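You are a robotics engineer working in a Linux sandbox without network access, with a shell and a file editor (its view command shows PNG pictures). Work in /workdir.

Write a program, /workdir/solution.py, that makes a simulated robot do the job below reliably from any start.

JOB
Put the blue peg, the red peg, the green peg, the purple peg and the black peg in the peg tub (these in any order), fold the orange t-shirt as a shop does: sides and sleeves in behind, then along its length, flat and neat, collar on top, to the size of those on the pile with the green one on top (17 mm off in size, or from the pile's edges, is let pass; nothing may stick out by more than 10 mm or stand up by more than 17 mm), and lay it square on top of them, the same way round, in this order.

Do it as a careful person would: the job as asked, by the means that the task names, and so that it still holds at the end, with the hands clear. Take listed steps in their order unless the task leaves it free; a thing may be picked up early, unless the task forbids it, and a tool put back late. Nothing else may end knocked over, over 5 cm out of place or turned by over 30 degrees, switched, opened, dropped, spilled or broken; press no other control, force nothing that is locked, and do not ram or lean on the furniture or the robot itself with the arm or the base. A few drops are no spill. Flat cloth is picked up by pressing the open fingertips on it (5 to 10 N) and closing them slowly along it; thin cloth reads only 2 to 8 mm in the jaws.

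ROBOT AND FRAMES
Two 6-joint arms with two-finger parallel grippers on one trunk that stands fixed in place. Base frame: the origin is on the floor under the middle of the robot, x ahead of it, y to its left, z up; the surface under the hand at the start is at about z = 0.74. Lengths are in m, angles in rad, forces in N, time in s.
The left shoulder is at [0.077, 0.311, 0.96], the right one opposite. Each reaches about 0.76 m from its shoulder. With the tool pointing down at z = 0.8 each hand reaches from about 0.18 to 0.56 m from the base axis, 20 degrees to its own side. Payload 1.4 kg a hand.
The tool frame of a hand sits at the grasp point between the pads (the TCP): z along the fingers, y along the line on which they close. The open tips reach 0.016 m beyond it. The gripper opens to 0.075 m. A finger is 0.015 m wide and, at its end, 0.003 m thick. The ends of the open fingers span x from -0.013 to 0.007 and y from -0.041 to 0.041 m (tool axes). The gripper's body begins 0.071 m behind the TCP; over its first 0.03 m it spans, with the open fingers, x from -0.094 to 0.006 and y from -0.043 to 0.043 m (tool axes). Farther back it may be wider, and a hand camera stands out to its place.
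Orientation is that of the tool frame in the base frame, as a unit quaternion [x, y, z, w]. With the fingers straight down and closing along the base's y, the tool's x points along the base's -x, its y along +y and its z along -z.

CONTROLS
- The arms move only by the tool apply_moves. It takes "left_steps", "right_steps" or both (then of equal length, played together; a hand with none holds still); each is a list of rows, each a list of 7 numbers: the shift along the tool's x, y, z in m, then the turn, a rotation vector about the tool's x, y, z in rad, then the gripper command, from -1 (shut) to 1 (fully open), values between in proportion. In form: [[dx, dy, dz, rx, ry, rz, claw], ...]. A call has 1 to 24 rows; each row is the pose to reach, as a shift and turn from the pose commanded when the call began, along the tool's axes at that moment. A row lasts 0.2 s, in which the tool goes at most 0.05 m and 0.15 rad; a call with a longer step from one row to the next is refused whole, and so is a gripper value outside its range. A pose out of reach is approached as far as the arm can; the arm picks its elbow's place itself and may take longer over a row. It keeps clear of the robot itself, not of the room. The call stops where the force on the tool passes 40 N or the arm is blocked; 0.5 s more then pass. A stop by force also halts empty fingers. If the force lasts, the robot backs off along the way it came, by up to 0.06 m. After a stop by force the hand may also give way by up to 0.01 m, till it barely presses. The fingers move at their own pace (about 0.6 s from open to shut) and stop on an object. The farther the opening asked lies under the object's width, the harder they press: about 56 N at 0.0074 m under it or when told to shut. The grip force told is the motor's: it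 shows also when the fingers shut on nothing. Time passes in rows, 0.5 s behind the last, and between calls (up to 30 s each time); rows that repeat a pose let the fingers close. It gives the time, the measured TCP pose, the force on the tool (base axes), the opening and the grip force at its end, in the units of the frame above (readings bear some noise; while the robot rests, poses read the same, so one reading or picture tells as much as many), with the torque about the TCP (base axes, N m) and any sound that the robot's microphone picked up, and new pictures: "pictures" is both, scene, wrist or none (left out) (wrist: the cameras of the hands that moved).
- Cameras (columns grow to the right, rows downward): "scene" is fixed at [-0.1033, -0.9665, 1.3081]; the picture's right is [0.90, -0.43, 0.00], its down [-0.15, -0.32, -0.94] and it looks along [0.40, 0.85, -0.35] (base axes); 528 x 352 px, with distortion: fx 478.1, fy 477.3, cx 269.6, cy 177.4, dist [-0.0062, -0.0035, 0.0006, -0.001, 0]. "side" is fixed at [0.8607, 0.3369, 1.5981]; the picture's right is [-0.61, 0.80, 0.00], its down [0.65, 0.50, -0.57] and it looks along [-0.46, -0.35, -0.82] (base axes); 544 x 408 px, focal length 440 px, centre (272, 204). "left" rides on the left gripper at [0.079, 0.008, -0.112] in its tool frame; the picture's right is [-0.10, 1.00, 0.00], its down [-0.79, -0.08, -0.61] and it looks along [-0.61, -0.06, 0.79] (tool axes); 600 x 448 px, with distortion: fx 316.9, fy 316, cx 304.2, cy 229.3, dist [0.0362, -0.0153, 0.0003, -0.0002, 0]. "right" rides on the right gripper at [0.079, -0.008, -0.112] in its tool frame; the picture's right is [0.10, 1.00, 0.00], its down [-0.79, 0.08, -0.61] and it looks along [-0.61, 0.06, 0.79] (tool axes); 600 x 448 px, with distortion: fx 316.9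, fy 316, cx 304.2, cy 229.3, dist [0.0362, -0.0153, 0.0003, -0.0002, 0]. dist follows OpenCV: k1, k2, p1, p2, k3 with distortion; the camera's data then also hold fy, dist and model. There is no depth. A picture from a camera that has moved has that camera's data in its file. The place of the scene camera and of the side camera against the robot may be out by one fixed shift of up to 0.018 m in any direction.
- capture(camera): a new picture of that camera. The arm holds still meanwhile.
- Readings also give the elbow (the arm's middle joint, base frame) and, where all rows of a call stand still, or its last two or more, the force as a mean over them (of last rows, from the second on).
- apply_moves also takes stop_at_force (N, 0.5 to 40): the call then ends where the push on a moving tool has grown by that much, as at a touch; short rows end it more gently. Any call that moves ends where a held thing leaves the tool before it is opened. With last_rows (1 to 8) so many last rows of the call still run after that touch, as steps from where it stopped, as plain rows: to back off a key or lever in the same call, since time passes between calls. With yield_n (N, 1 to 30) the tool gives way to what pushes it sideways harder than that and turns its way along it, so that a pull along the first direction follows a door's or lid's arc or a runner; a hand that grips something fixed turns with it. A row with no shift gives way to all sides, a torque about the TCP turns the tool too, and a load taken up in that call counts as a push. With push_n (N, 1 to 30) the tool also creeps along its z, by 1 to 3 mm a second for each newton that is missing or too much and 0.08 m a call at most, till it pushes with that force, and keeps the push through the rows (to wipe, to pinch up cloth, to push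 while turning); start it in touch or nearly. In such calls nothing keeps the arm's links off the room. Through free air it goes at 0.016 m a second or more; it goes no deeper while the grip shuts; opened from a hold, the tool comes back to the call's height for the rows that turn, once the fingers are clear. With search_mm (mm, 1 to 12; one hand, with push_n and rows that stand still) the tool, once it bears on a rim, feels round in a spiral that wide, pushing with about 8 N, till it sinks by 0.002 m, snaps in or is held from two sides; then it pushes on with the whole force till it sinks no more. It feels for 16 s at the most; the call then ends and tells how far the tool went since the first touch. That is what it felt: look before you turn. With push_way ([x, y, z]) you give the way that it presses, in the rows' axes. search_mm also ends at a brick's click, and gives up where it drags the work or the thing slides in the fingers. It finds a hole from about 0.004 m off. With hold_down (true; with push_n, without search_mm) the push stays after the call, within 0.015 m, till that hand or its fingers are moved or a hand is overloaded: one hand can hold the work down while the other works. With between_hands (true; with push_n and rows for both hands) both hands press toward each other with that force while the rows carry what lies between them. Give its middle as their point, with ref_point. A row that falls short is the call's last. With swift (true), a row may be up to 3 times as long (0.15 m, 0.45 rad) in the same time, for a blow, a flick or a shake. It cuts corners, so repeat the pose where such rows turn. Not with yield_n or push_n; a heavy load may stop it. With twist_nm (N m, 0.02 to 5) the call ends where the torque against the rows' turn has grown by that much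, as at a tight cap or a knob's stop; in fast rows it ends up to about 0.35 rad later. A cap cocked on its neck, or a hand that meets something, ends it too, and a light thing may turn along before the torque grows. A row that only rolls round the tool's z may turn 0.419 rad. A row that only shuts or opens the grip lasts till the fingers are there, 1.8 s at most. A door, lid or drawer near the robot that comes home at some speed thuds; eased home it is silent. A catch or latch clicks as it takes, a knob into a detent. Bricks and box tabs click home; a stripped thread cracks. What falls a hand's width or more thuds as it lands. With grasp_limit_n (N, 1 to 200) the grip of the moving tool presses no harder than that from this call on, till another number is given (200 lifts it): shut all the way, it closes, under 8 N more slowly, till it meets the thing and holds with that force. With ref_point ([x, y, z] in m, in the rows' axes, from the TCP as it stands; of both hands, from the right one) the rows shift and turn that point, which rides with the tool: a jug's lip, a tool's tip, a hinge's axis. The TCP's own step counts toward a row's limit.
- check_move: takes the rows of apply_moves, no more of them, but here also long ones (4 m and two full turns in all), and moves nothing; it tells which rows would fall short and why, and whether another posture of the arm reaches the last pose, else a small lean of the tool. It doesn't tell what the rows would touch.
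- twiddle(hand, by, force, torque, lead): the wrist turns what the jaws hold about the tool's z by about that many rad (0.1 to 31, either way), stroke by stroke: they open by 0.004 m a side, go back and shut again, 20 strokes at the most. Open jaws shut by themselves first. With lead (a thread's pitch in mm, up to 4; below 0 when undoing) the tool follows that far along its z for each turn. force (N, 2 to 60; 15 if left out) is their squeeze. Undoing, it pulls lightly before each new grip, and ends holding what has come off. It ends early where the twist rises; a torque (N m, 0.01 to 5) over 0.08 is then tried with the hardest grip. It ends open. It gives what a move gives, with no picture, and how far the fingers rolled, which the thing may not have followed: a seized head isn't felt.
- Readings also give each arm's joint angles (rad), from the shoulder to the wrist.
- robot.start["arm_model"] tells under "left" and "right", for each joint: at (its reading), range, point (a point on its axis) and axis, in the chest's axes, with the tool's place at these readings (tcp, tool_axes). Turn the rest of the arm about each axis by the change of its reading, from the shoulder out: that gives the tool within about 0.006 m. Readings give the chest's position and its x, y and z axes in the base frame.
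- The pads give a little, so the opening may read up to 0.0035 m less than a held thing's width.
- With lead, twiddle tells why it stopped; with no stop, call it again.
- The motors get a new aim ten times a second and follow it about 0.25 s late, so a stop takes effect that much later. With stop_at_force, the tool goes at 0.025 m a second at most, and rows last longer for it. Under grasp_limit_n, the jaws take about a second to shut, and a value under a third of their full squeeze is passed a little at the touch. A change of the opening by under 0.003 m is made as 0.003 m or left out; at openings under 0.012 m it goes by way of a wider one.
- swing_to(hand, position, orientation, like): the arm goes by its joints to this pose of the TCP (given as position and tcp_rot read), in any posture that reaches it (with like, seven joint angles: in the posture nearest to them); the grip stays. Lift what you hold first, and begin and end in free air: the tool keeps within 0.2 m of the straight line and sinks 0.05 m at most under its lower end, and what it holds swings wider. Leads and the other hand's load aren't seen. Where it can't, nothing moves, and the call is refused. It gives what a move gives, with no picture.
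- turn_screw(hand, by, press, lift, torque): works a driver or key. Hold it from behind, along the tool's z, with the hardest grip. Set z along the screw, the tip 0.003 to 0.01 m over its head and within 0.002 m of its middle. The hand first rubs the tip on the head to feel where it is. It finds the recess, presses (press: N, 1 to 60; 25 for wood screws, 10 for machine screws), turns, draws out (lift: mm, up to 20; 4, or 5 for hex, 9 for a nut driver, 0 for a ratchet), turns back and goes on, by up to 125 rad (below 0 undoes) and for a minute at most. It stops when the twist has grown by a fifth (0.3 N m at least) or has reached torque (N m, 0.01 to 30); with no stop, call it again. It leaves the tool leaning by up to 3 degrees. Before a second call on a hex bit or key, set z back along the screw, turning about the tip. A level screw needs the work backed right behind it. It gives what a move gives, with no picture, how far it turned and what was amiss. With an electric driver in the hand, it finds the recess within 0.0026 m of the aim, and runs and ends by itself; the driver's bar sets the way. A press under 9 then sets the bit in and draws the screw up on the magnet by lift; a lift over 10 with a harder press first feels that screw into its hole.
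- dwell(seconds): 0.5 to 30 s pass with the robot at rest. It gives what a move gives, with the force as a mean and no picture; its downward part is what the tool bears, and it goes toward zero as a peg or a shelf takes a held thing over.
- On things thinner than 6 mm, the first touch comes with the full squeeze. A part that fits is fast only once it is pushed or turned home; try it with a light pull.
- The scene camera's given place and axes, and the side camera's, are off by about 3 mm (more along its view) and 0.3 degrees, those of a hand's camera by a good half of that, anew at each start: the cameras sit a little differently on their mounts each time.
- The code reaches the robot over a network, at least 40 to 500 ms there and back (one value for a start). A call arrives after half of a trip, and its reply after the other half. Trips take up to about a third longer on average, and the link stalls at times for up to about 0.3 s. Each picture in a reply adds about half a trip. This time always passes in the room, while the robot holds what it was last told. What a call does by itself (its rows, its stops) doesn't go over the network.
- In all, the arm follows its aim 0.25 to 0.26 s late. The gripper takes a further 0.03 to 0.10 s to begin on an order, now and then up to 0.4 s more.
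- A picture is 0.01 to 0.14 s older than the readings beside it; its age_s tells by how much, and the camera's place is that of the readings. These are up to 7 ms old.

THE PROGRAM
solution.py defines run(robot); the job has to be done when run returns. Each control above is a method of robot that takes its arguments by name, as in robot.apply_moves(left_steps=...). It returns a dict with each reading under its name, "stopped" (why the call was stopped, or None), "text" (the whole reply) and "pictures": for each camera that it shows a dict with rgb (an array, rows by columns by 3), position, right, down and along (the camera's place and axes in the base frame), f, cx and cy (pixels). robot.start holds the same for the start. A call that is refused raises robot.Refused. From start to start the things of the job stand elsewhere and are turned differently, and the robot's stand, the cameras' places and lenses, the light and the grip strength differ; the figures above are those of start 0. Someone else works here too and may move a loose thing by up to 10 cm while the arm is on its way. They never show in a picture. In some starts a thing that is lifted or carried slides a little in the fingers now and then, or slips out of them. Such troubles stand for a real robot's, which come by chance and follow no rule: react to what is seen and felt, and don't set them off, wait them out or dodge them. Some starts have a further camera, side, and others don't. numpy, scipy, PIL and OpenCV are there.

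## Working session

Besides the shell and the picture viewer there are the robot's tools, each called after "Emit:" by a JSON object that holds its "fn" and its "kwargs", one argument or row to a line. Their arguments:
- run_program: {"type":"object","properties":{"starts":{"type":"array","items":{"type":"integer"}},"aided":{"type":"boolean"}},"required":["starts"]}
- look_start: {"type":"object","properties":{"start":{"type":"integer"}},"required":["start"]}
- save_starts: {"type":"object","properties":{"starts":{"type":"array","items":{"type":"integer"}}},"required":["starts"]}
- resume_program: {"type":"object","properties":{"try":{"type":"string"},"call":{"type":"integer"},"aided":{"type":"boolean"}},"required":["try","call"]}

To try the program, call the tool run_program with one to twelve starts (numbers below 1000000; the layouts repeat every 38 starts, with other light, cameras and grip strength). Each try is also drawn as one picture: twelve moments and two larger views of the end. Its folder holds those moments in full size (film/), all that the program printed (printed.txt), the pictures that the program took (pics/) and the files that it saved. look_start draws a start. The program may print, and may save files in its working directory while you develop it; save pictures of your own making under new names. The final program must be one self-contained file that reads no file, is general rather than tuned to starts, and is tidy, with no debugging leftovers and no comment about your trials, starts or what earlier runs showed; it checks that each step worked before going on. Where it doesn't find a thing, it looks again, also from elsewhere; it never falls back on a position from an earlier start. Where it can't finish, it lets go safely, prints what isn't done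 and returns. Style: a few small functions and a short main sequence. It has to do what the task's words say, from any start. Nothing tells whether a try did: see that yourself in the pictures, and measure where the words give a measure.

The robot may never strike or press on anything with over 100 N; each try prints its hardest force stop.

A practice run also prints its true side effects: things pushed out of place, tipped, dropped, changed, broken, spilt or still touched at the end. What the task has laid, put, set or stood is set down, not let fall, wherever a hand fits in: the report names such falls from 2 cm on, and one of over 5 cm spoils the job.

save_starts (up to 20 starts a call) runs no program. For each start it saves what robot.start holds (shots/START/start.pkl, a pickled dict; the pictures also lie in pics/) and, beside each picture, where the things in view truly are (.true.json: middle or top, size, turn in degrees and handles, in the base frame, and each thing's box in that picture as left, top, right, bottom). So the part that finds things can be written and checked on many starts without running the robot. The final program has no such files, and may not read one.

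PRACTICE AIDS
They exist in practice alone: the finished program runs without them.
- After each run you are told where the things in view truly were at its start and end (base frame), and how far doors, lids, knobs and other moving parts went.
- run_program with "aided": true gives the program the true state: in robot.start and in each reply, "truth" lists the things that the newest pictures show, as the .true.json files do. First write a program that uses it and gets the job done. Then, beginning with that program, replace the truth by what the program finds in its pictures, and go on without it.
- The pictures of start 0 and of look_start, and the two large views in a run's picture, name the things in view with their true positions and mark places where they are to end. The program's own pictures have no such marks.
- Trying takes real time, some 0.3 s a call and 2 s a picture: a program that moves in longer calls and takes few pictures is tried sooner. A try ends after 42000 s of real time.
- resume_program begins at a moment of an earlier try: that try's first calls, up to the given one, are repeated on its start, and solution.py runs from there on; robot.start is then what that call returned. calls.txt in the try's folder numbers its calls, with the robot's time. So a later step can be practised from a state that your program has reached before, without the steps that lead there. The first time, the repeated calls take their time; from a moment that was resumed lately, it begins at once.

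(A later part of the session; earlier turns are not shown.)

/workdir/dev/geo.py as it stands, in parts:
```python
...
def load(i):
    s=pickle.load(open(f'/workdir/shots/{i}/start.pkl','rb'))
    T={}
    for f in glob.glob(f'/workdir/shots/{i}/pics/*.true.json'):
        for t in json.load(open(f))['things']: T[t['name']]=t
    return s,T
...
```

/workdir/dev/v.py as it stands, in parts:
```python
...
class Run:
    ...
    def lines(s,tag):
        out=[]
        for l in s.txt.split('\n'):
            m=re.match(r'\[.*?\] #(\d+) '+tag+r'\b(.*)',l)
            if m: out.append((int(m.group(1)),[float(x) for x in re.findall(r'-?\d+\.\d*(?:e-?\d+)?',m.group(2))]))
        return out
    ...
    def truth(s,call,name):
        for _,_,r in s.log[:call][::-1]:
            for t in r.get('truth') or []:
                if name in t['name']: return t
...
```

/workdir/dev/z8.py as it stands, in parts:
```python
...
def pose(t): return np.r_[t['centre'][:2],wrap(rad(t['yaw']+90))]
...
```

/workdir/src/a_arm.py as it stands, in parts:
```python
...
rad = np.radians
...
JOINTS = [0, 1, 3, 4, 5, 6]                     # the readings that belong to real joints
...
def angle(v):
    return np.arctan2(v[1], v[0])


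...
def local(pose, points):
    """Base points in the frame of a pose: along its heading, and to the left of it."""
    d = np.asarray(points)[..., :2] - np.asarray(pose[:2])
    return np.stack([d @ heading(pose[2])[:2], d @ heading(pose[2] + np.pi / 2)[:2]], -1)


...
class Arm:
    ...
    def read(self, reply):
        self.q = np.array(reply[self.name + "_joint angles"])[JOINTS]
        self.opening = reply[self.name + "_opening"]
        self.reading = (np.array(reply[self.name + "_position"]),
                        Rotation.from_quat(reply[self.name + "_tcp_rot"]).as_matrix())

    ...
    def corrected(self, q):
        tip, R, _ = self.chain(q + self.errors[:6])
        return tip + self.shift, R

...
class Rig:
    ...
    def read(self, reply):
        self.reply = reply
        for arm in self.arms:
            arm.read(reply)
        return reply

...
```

View /workdir/dev/a.png

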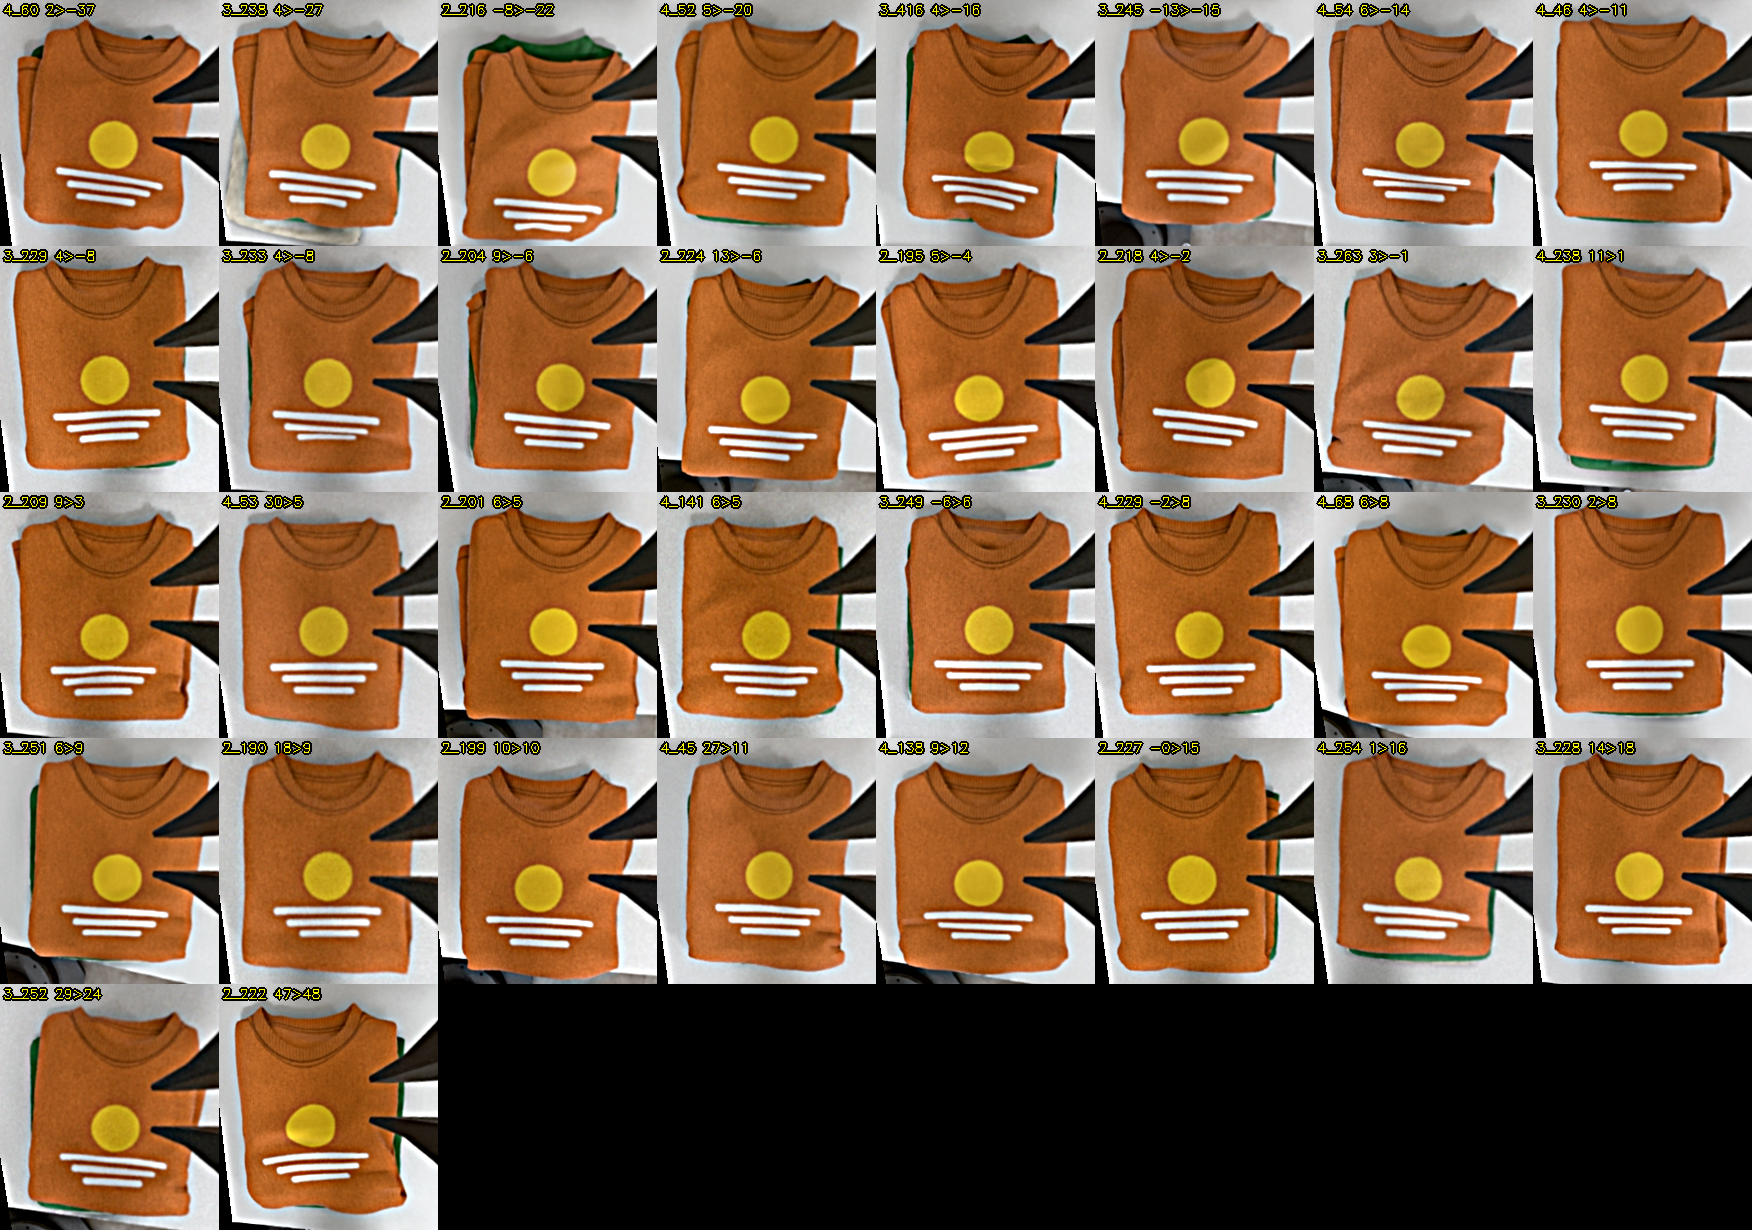

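```bash
cd /workdir; cat > dev/a6.py <<'EOF'
# truth of the hanging packet, stage by stage
exec(open('/workdir/dev/v.py').read())
A3=pickle.load(open('/tmp/a3.pkl','rb')); R1={x[1]:x for x in pickle.load(open('/tmp/a1.pkl','rb'))}; i=-1; X=[];N=[]
for d in sorted(sum((glob.glob('/workdir/runs/'+g) for g in '022*,023*,024*'.split(',')),[])):
    r=Run(d.split('/')[-1])
    if not r.lines('LAID'): continue
    i+=1; c=r.lines('LAID')[0][0]; s,n,ang,fold,du,sh,to,dp,tl,ca,gr=R1[r.name]
    C=[(k,v) for k,v in r.lines('carried') if k<c][-10:]; row=[]
    g=r.truth(c,'green t'); pose=np.r_[g['centre'][:2],rad(g['yaw']+90)]
    def hands(k):
        rep=[x for _,_,x in r.log[:k] if 'left_opening' in x][-1]
        return [r.arms[h].corrected(np.array(rep[h+'_joint angles'])[JOINTS])[0] for h in('right','left')]
    for j in (3,5,7,9):
        k=C[j][0]; a,b=hands(k); t=r.truth(k,'orange'); fr=np.r_[(a+b)[:2]/2,angle(b-a)-np.pi/2] if j==3 else np.r_[(a+b)[:2]/2,pose[2]]
        O=np.array(t['own_corners']); 
        row+=[(b-a)[2]*1e3,local(fr,t['neck'])[1]*1e3,local(fr,O[:2].mean(0))[1]*1e3]
    t=r.truth(c,'orange'); O=np.array(t['own_corners'])
    X.append([A3[i,3]-A3[i,2],ang,local(pose,t['neck'])[1]*1e3,local(pose,O[:2].mean(0))[1]*1e3,to[1][2]-to[0][2],(dp[1]-dp[0])*1e3,*row,local(pose,(a+b)/2)[1]*1e3]); N.append(r.name)
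X=np.array(X); names='shift print neck hem ztouch deeper z0 n0 h0 z1 n1 h1 z2 n2 h2 z3 n3 h3 mid'.split()
print(' '*8,' '.join('%6s'%n for n in names))
for j in np.argsort(X[:,0]): print(N[j].ljust(8),' '.join('%6.0f'%v for v in X[j]))
print('mean    ',' '.join('%6.1f'%v for v in X.mean(0))); print('sd      ',' '.join('%6.1f'%v for v in X.std(0)))
for j in (0,1,2,7): print(names[j].ljust(8),' '.join('%6.2f'%v for v in np.corrcoef(X.T)[j]))
pickle.dump((X,names,N),open('/tmp/a6.pkl','wb'))
EOF
python3 dev/a6.py
```

```text
          shift  print   neck    hem ztouch deeper     z0     n0     h0     z1     n1     h1     z2     n2     h2     z3     n3     h3    mid
024_60      -39     -9    -24     22      4     -5      7    -26      9     10    -28     21     -3    -31     14      5    -30     17      0
023_238     -31     -7    -12      8      5     -3     -0     -5     14      8      1     -1    -10      1     10      3    -15      6     -4
024_52      -25     -6    -19     16     -5     -0     -1    -18      5      0    -16      9    -10    -25     10      2    -25     10      0
024_53      -25      0      3      5     -0      1     -1     -0     -2     -1      0     -7     -6     -5      4      3      4      8     -5
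024_54      -20     -6    -13      9      7     -4      4     -5      7      7     -5     11     -6     -6     15      6    -15      9     -2
023_416     -20     -7    -18     -3      8     -6      9     -2      9     11     -8     -9     -4    -17     -1      5    -25     -6     -1
022_224     -19     -4    -10     -3      2     -0      7      6      2      8     -1     -3      5     -8      1      7     -9     -2     -4
024_45      -16     -3     -9     -0      3     -1      5     -5      5      5     -2      2     -4    -11      1      8     -8      1     -0
024_46      -15     -1     -2     13      1      0     -3     -0     12      2     -7      5     -5     -5     11      3     -0     15     -4
022_204     -15     -6    -29    -12     -5     -3      8     -3      6      6     -7     -5     -1    -29     -9      5    -32    -13     -3
022_216     -14     -5    -21     -3      7     -2     -1    -26     -5     -3    -31     -6      7    -23      3     10    -34     -4     -2
023_233     -12     -4    -14     -8     -3      4    -11    -12     -5     -7    -13    -10    -13     -6     -3      4    -16    -10     -3
023_229     -12      3     11     13     -4      1      1     11      4      5      8      6     -1      2      5      4     11     12     -0
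024_238     -10     -5    -13     -4      2      0     -3     -3      6     -1     -5      1     -9    -16    -10      3    -16     -7      1
022_195     -10      5     13     21     -1     -2     -1      6     14      2      2     10     -9      8     15      6     11     18     -0
022_190      -9      0     -0      3     -0     -0      1      2      5      6      1      1      4     -2      5     10      6     10     -7
022_209      -6      0     -3      2      6     -7      9      1     12     15     -1      8     -1     -6     12      4     -8      8    -11
022_218      -6     -7    -21    -15      3     -3      2    -12      0      7    -10     -4      6     -7     -6     12     -4     -4     -7
023_252      -5     -5    -19    -23     -1      4     -8    -16    -25    -10    -22    -22    -12    -17    -21      1    -17    -20     -5
023_263      -4     -6    -11    -13      1     -1     -1     -3     -5      1    -15    -12     -5    -14    -14      2    -13    -14     -4
023_245      -2     -3     -7      3      4     -1      6      6     12      5     -7     14     -5      1     11      3     -1      8     -6
024_141      -1     -2      0      5      0      0      1      6      6     -3     -6      3     -6      6     11      5     -1      7     -1
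022_199      -1     -2      2      0      2     -1      3      3     -0      7     -1     -2     -4     16     14      7      5      3     -3
022_201      -0     -2    -13    -14     -1      0     -3    -14    -10      3     -8    -11     -3     -7     -7      6     -8     -7     -7
022_222       0      3     25    -12      1      1     -2     23    -12      1     19    -18    -12     35     -3      2     20    -16     -0
024_68        2     -3    -12    -15     -1     -1     -3     -2     -5      2     -9     -9      8      5     -1     12      2     -5     -8
023_251       3     -3    -19    -19      4     -1      3     -9     -7      6    -11    -10      0    -14    -16      8    -14    -15     -5
023_228       3     -2     -4    -13      0      2     -3      5     -4      4      3     -4     -5     -8    -13      2     -5    -14     -2
024_138       3     -2      0     -1     -1      5    -12    -13     -7     -8    -16     -4     -9      2      0      4     -5     -4      0
023_230       6      0      5     -6     -1      5     -7      3     -3     -3     -6     -8    -11      6     -4      2      8     -3     -2
024_229      10      1     13      6     -4      2     -1     22     10     -5      5    -11     -4      5     -0     -1     14      5     -2
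023_249      12     -1     -7     -2      2     -4      9     -5      7     14     -4      5     -2     -7     -2      7     -4      0     -4
024_254      15     -6     -7    -21      6      3     -5    -19    -12     -6    -22    -21      1     -1    -17     14     -4    -19     -4
022_227      15      2     15      2      1      2     -4      7      8     -4      1     -8    -10      7      1      4     16      3     -1
mean       -7.2   -2.7   -6.5   -1.8    1.2   -0.5    0.1   -2.8    1.4    2.5   -6.4   -2.6   -4.1   -5.0    0.5    5.2   -6.3   -0.7   -3.2
sd         12.6    3.3   12.3   11.4    3.4    2.9    5.4   11.3    8.7    6.0   10.0    9.7    5.5   12.8    9.8    3.3   13.7   10.4    2.7
shift      1.00   0.46   0.43  -0.51  -0.15   0.45  -0.30   0.31  -0.34  -0.33   0.17  -0.48   0.04   0.48  -0.45   0.11   0.55  -0.42  -0.18
print      0.46   1.00   0.88   0.20  -0.38   0.34  -0.17   0.68   0.09  -0.14   0.66  -0.02  -0.17   0.67   0.17  -0.22   0.83   0.26   0.03
neck       0.43   0.88   1.00   0.26  -0.25   0.38  -0.23   0.77   0.11  -0.21   0.72  -0.08  -0.31   0.84   0.23  -0.30   0.91   0.26   0.20
n0         0.31   0.68   0.77   0.14  -0.27   0.11   0.13   1.00   0.30   0.09   0.89  -0.03  -0.16   0.69   0.15  -0.38   0.74   0.16   0.06
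```

```bash
cd /workdir; ls runs/024_start60/*.jpg | xargs -n1 basename | tr '\n' ' '; sed -n '/saved strip/,/packet/p' runs/024_start60/dev.txt | cut -c1-160; cat dev/mont.py; cat dev/ld.py | tail -20
```

```text
s01_shirt.jpg s02_shirt.jpg s03_shirt.jpg s04_shirt.jpg s05_shirt.jpg s06_shirt.jpg s07_shirt.jpg s08_shirt.jpg s09_shirt.jpg s10_shirt.jpg s11_shirt.jpg s12_shirt.jpg s13_touch.jpg s14_touch.jpg s15_shut.jpg s16_shut.jpg s17_carried.jpg s18_carried.jpg s19_carried.jpg s20_carried.jpg s21_carried.jpg s22_carried.jpg s23_base.jpg s24_carried.jpg s25_carried.jpg s26_packet.jpg s27_packet.jpg s28_packet.jpg s29_touch.jpg s30_touch.jpg s31_shut.jpg s32_shut.jpg s33_carried.jpg s34_carried.jpg s35_carried.jpg s36_carried.jpg s37_carried.jpg s38_carried.jpg s39_carried.jpg s40_carried.jpg s41_carried.jpg s42_carried.jpg s43_packet.jpg s44_pushed.jpg s45_packet.jpg s46_pushed.jpg s47_packet.jpg s48_pushed.jpg s49_packet.jpg s50_pushed.jpg s51_packet.jpg s52_pushed.jpg s53_packet.jpg [451.7|2364] saved strip call 222
[451.7|2364] #222 slide [0.02 0.01 0.  ] edge 0.17 room 0.1906 0.1803 far 0.0052 -0.0024
[462.8|2522] #228 touch err [4.8 0.3 0.3] tilt 1 Fz 4.7 open 0.075 grip 0.2
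[464.2|2576] #229 dragged [ 0.0034  0.0002 -0.0011] err [1.4 0.1 1.4] tilt 5 Fz 2.5 open 0.075 grip 0.0
[477.8|2662] #235 shirt [ 0.2703 -0.2136 -0.0056] [-0.0038 -0.0087  0.0109] top 0.775
[477.8|2662] #235 strip [0.0943 0.094  0.0917 0.089  0.0888] [0.0773 0.0818 0.0842 0.0828 0.0858] length [0.0012 0.447 ]
[481.8|2672] #237 grip right [ 0.0024 -0.0647] offset [0.0035 0.0058 0.    ]
[487.0|2686] #239 grip left [0.002  0.0637] offset [ 0.     -0.0046  0.    ]
[494.0|2773] #244 touch err [-3.8  1.8  3.5] tilt 31 Fz 14.2 open 0.0342 grip 0.0
[494.0|2789] #245 touch err [-0.  -3.3  1.8] tilt 31 Fz 8.3 open 0.0344 grip 0.1
[497.4|2902] #247 shut err [-1.1  3.6  4.5] tilt 31 Fz 11.9 open 0.0042 grip 8.2
[497.4|2918] #248 shut err [-4.1 -4.8  3.2] tilt 31 Fz 6.6 open 0.0045 grip 18.1
[497.4|2940] #249 deeper [-0.0038 -0.0001]
[500.6|3023] #250 carried True err [0.7 1.  1.8] tilt 33 Fz -1.4 open 0.0039 grip 7.3
[500.6|3036] #251 carried True err [ 1.3 -3.9 -2.8] tilt 33 Fz -0.8 open 0.0045 grip 17.9
[505.2|3168] #253 carried True err [0.7 0.7 4. ] tilt 40 Fz -1.7 open 0.0039 grip 7.1
[505.2|3180] #254 carried True err [ 3.7 -5.1  2.6] tilt 32 Fz -2.8 open 0.0045 grip 18.1
[510.7|3355] #256 carried True err [0.2 3.1 2.2] tilt 31 Fz 0.4 open 0.0039 grip 7.4
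[510.7|3374] #257 carried True err [ 4.1 -3.6  3.6] tilt 36 Fz -1.4 open 0.0045 grip 17.1
[510.7|3422] #259 base [-0.0121 -0.0144] -0.065 top 0.885
[515.4|3545] #260 carried True err [-1.5  2.4  2.8] tilt 32 Fz 0.6 open 0.0039 grip 7.6
[515.4|3559] #261 carried True err [ 0.6 -1.   0.9] tilt 56 Fz 0.6 open 0.0045 grip 17.7
[528.5|3756] #268 packet [ 0.4013 -0.2351  0.0078] [0.2201 0.174 ] fit [0.2066 0.1695] 0.0008 TRUE [0.39, -0.234]  top 0.788
import sys, cv2, numpy as np
def mont(files, cols, out, scale=1.0, labels=None):
    ims=[]
    for i,f in enumerate(files):
        im=cv2.imread(f) if isinstance(f,str) else f.copy()
        if im is None: continue
        if scale!=1: im=cv2.resize(im,None,fx=scale,fy=scale,interpolation=cv2.INTER_AREA if scale<1 else cv2.INTER_CUBIC)
        lab=labels[i] if labels else (f[-28:] if isinstance(f,str) else str(i))
        cv2.putText(im,lab,(3,14),cv2.FONT_HERSHEY_SIMPLEX,0.45,(0,0,0),3)
        cv2.putText(im,lab,(3,14),cv2.FONT_HERSHEY_SIMPLEX,0.45,(0,255,255),1)
        ims.append(im)
    h=max(i.shape[0] for i in ims); w=max(i.shape[1] for i in ims)
    rows=(len(ims)+cols-1)//cols
    M=np.zeros((rows*h,cols*w,3),np.uint8)
    for k,im in enumerate(ims):
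        r,c=divmod(k,cols); M[r*h:r*h+im.shape[0],c*w:c*w+im.shape[1]]=im
    cv2.imwrite(out,M)
if __name__=='__main__':
    mont(sys.argv[4:],int(sys.argv[2]),sys.argv[1],float(sys.argv[3]))
        if 'left_joint angles' in r:
            for a in arms.values(): a.read(r)
        if name == 'capture':
            f = files.pop(0); assert kw['camera'] in f, (f, kw)
            if kw['camera'] not in arms: continue
            data = json.load(open(f[:-4] + '.json')); data['rgb'] = cv2.imread(f)[..., ::-1].copy()
            p = Picture(data, arms[kw['camera']]); p.call = i + 1; p.truth = r.get('truth'); p.file = f; p.rgb=data['rgb']
            pics.append(p)
    return st, arms, pics, log
def shirt_of(truth):
    c = np.array([t for t in truth if 'orange' in t['name']][0]['own_corners'])[:, :2]
    v = (c[1] - c[0]) + (c[2] - c[3]); return np.r_[(c[0] + c[1]) / 2, angle(v) - np.pi / 2]
def load_005(s):
    d = f'/workdir/runs/005_start{s}'; st = pickle.load(open(d + '/start.pkl', 'rb')); L = pickle.load(open(d + '/log.pkl', 'rb'))
    arms = {h: Arm(st, h, {}) for h in ('left', 'right')}; pics = []
    for tag, cmd, r in L:
        for a in arms.values(): a.read(r)
        for h, p in r.get('pictures', {}).items():
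            if h in arms: pics.append(Picture(p, arms[h])); pics[-1].truth = r.get('truth'); pics[-1].rgb=p['rgb']
    return st, arms, pics
```

```bash
cd /workdir; d=runs/024_start60; python3 dev/mont.py dev/a.png 4 0.72 $d/s11* $d/s12* $d/s1[5-9]* $d/s2[0-2]* $d/s2[4-6]* $d/s29* $d/s31* $d/s35*
```

```text
(no output)
```

View /workdir/dev/a.png

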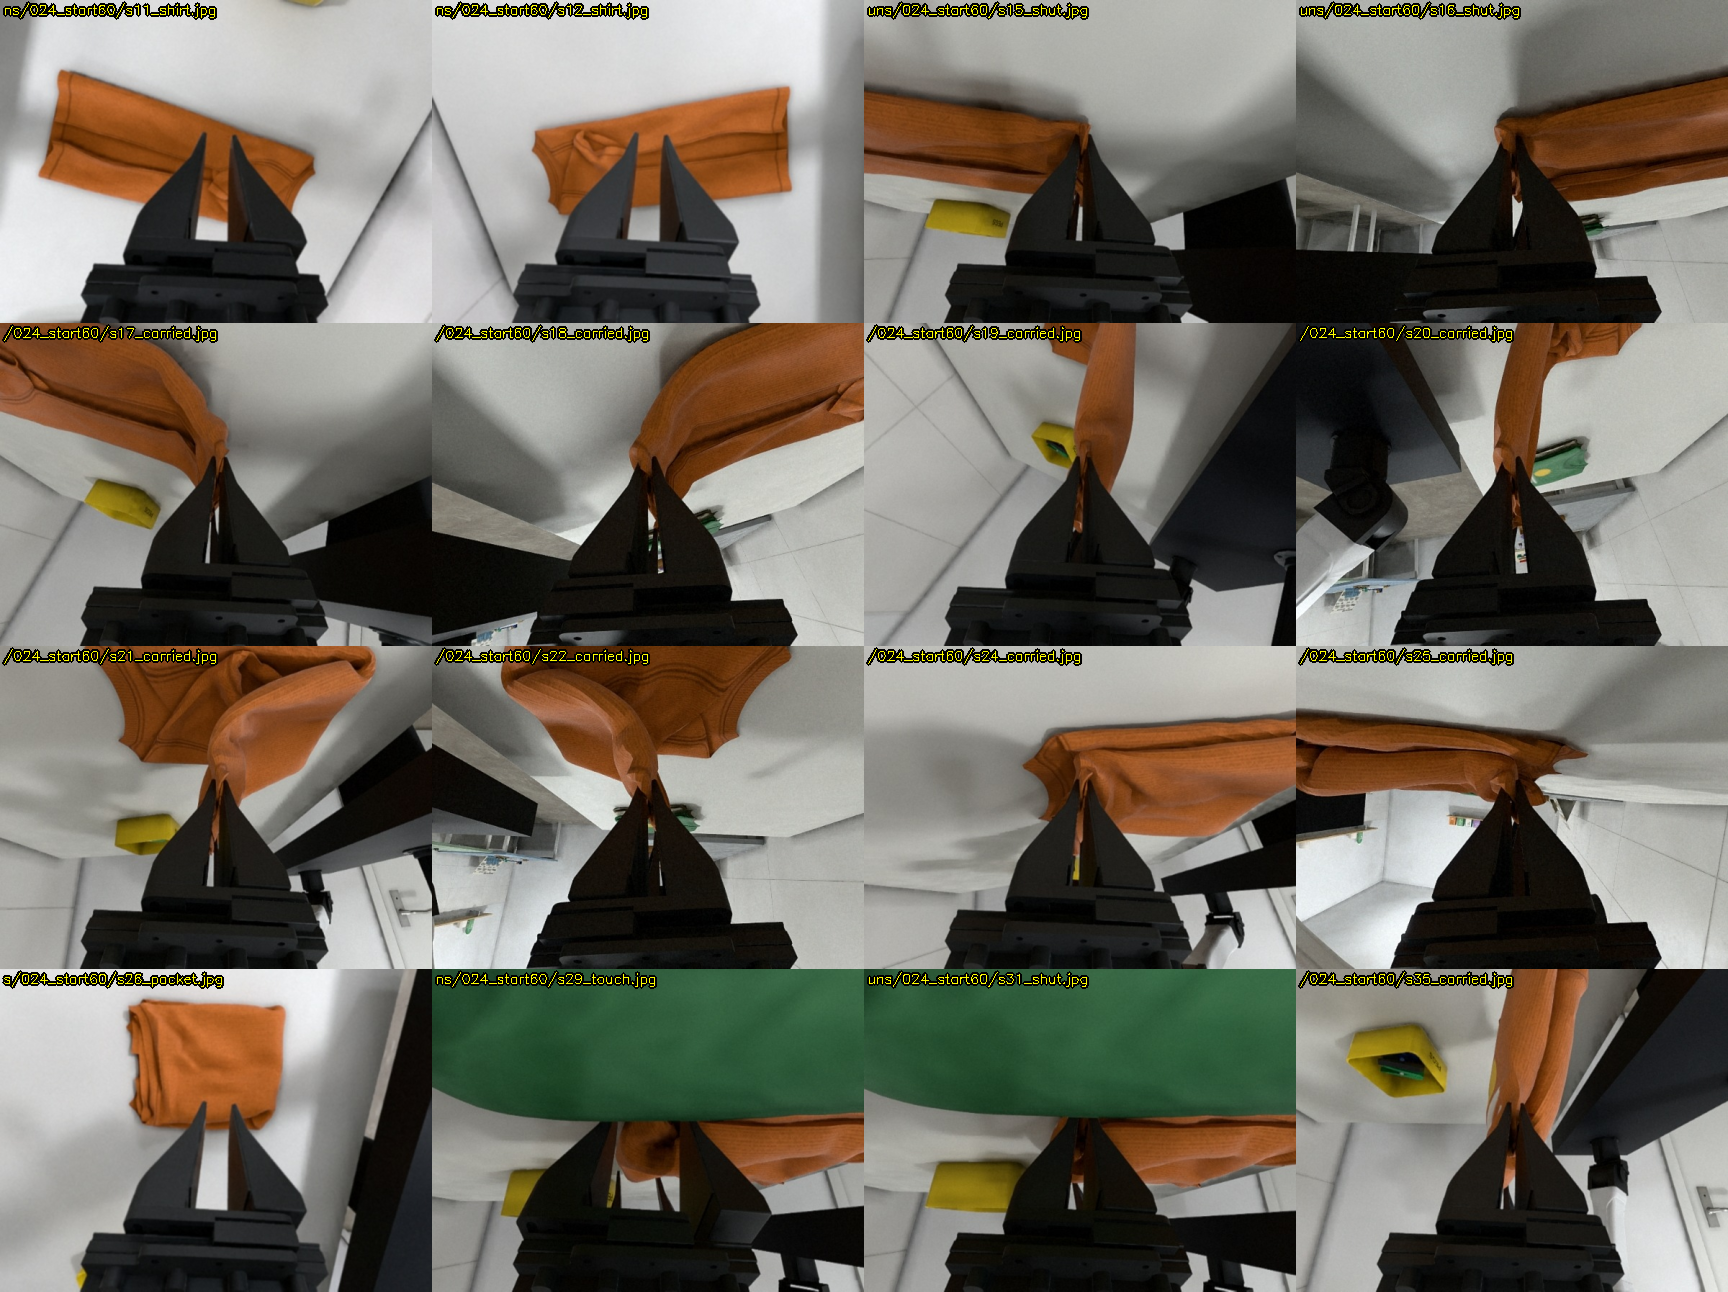

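```bash
cd /workdir; cat > dev/a7.py <<'EOF'
exec(open('/workdir/dev/v.py').read())
A=[];N=[];O=[]
for d in sorted(sum((glob.glob('/workdir/runs/'+g) for g in sys.argv[1].split(',')),[])):
    r=Run(d.split('/')[-1])
    if not r.lines('strip'): continue
    v=np.array(r.lines('strip')[-1][1][:10])*1e3; A.append(v); N.append(r.name); O.append(np.array(r.lines('right edge off')[0][1])*1e3)
    if len(sys.argv)>2: print(r.name.ljust(8),v[:5].round(),v[5:].round(),(v[:5]+v[5:]).round(),O[-1].round())
A=np.array(A); W=A[:,:5]+A[:,5:]; O=np.array(O)
for n,x in(('right',A[:,:5]),('left',A[:,5:]),('width',W),('taper',W[:,3:].mean(1,keepdims=True)-W[:,:1]),('off',O)): print(n,x.mean(0).round(1),x.std(0).round(1))
print('width~off',np.polyfit(O[:,0],W[:,0],1).round(2),np.polyfit(O[:,1],W[:,3],1).round(2))
EOF
python3 dev/a7.py '022*,023*,024*' v; grep -n "LINES =" old/022/c_cloth.py old/020/c_cloth.py old/019/c_cloth.py| cut -c1-100
```

```text
022_190  [ 97. 102.  98. 100. 102.] [90. 90. 87. 79. 70.] [187. 192. 185. 179. 172.] [12. 10.]
022_195  [95. 94. 91. 86. 84.] [81. 83. 82. 83. 88.] [175. 177. 174. 170. 173.] [8. 2.]
022_199  [100.  92.  84.  84.  85.] [89. 91. 92. 91. 89.] [189. 183. 176. 174. 174.] [ 4. -1.]
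022_201  [95. 96. 94. 95. 98.] [ 98. 100.  95.  85.  77.] [193. 196. 189. 180. 176.] [8. 5.]
022_204  [91. 90. 88. 84. 79.] [85. 88. 87. 88. 91.] [176. 178. 175. 172. 170.] [3. 3.]
022_209  [93. 91. 87. 90. 92.] [ 98. 101.  92.  89.  83.] [190. 192. 179. 178. 176.] [3. 4.]
022_216  [93. 90. 88. 90. 95.] [75. 80. 81. 76. 74.] [169. 170. 168. 166. 169.] [3. 3.]
022_218  [99. 92. 82. 83. 86.] [ 91. 100. 102.  96.  90.] [190. 191. 184. 179. 176.] [ 2. -2.]
022_222  [94. 93. 88. 84. 82.] [83. 85. 86. 88. 90.] [177. 178. 175. 173. 172.] [ 6. -0.]
022_224  [93. 93. 88. 90. 94.] [91. 93. 88. 84. 80.] [184. 186. 176. 174. 174.] [4. 2.]
022_227  [100. 100.  93.  92.  96.] [86. 79. 78. 75. 72.] [186. 180. 170. 167. 167.] [12.  4.]
023_228  [102. 102.  97. 100. 104.] [88. 87. 85. 78. 69.] [190. 188. 183. 178. 172.] [13.  8.]
023_229  [88. 88. 84. 84. 84.] [90. 94. 92. 90. 91.] [178. 181. 176. 174. 175.] [2. 0.]
023_230  [95. 96. 94. 88. 88.] [90. 92. 89. 88. 85.] [185. 188. 183. 176. 173.] [8. 2.]
023_233  [95. 94. 93. 88. 85.] [95. 92. 87. 84. 83.] [190. 186. 180. 172. 168.] [8. 4.]
023_238  [88. 84. 82. 78. 81.] [81. 86. 88. 86. 85.] [168. 170. 170. 165. 166.] [-3. -9.]
023_245  [102.  96.  85.  87.  92.] [66. 79. 85. 83. 82.] [168. 174. 169. 170. 174.] [6. 2.]
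023_249  [91. 90. 86. 78. 70.] [85. 88. 86. 89. 98.] [176. 178. 172. 167. 168.] [ 3. -0.]
023_251  [ 98.  95.  88.  96. 102.] [89. 90. 88. 80. 73.] [187. 185. 176. 176. 175.] [7. 4.]
023_252  [100. 105.  98.  98.  99.] [84. 88. 86. 78. 72.] [184. 192. 184. 176. 170.] [16.  8.]
023_263  [ 93.  99.  98. 100. 103.] [92. 95. 92. 82. 72.] [184. 194. 190. 182. 175.] [8. 1.]
023_416  [91. 95. 94. 90. 88.] [73. 74. 77. 76. 78.] [164. 170. 170. 167. 166.] [5. 6.]
024_138  [95. 92. 84. 86. 86.] [ 95. 104. 101.  93.  89.] [190. 196. 186. 178. 176.] [6. 1.]
024_141  [90. 93. 90. 87. 87.] [84. 86. 86. 81. 83.] [174. 179. 177. 169. 170.] [4. 7.]
024_229  [88. 90. 86. 80. 74.] [95. 95. 93. 94. 94.] [183. 184. 179. 174. 168.] [2. 1.]
024_238  [97. 96. 90. 94. 98.] [75. 79. 78. 77. 77.] [172. 175. 168. 170. 174.] [8. 1.]
024_254  [90. 88. 84. 90. 96.] [78. 84. 85. 78. 72.] [168. 172. 170. 168. 168.] [-1.  1.]
024_45   [100.  98.  94.  88.  82.] [80. 84. 84. 84. 93.] [180. 182. 178. 172. 176.] [14.  4.]
024_46   [103. 101. 100.  93.  91.] [86. 85. 83. 81. 80.] [189. 186. 183. 174. 171.] [15.  6.]
024_52   [ 98. 101.  97.  89.  83.] [88. 91. 87. 84. 80.] [186. 192. 184. 173. 164.] [11.  1.]
024_53   [95. 95. 90. 85. 80.] [81. 85. 86. 85. 88.] [176. 180. 176. 170. 168.] [ 8. -0.]
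024_54   [102.  96.  83.  84.  88.] [85. 95. 96. 96. 91.] [187. 191. 180. 180. 179.] [10. -2.]
024_60   [94. 94. 92. 89. 89.] [77. 82. 84. 83. 86.] [172. 176. 176. 172. 175.] [8. 3.]
024_68   [ 95.  97.  94.  99. 103.] [94. 96. 92. 81. 72.] [189. 193. 186. 180. 175.] [10.  5.]
right [95.3 94.6 90.1 89.1 89.6] [4.3 4.6 5.2 5.9 8.4]
left [85.8 88.8 87.7 84.2 82.3] [7.3 6.9 5.8 5.6 7.9]
width [181.1 183.4 177.8 173.3 171.9] [8.2 7.7 6.1 4.6 3.6]
taper [-8.5] [6.3]
off [6.8 2.4] [4.4 3.5]
width~off [  0.8  175.69] [  0.28 172.64]
old/022/c_cloth.py:224:ALONG, LINES = (0.02, 0.34), (0.087, 0.088)     # the side folds: distances f
old/020/c_cloth.py:223:ALONG, LINES = (0.02, 0.34), (0.084, 0.085)     # the side folds: distances f
old/019/c_cloth.py:203:ALONG, LINES = (0.02, 0.34), (0.082, 0.088)     # the side folds: distances f
```

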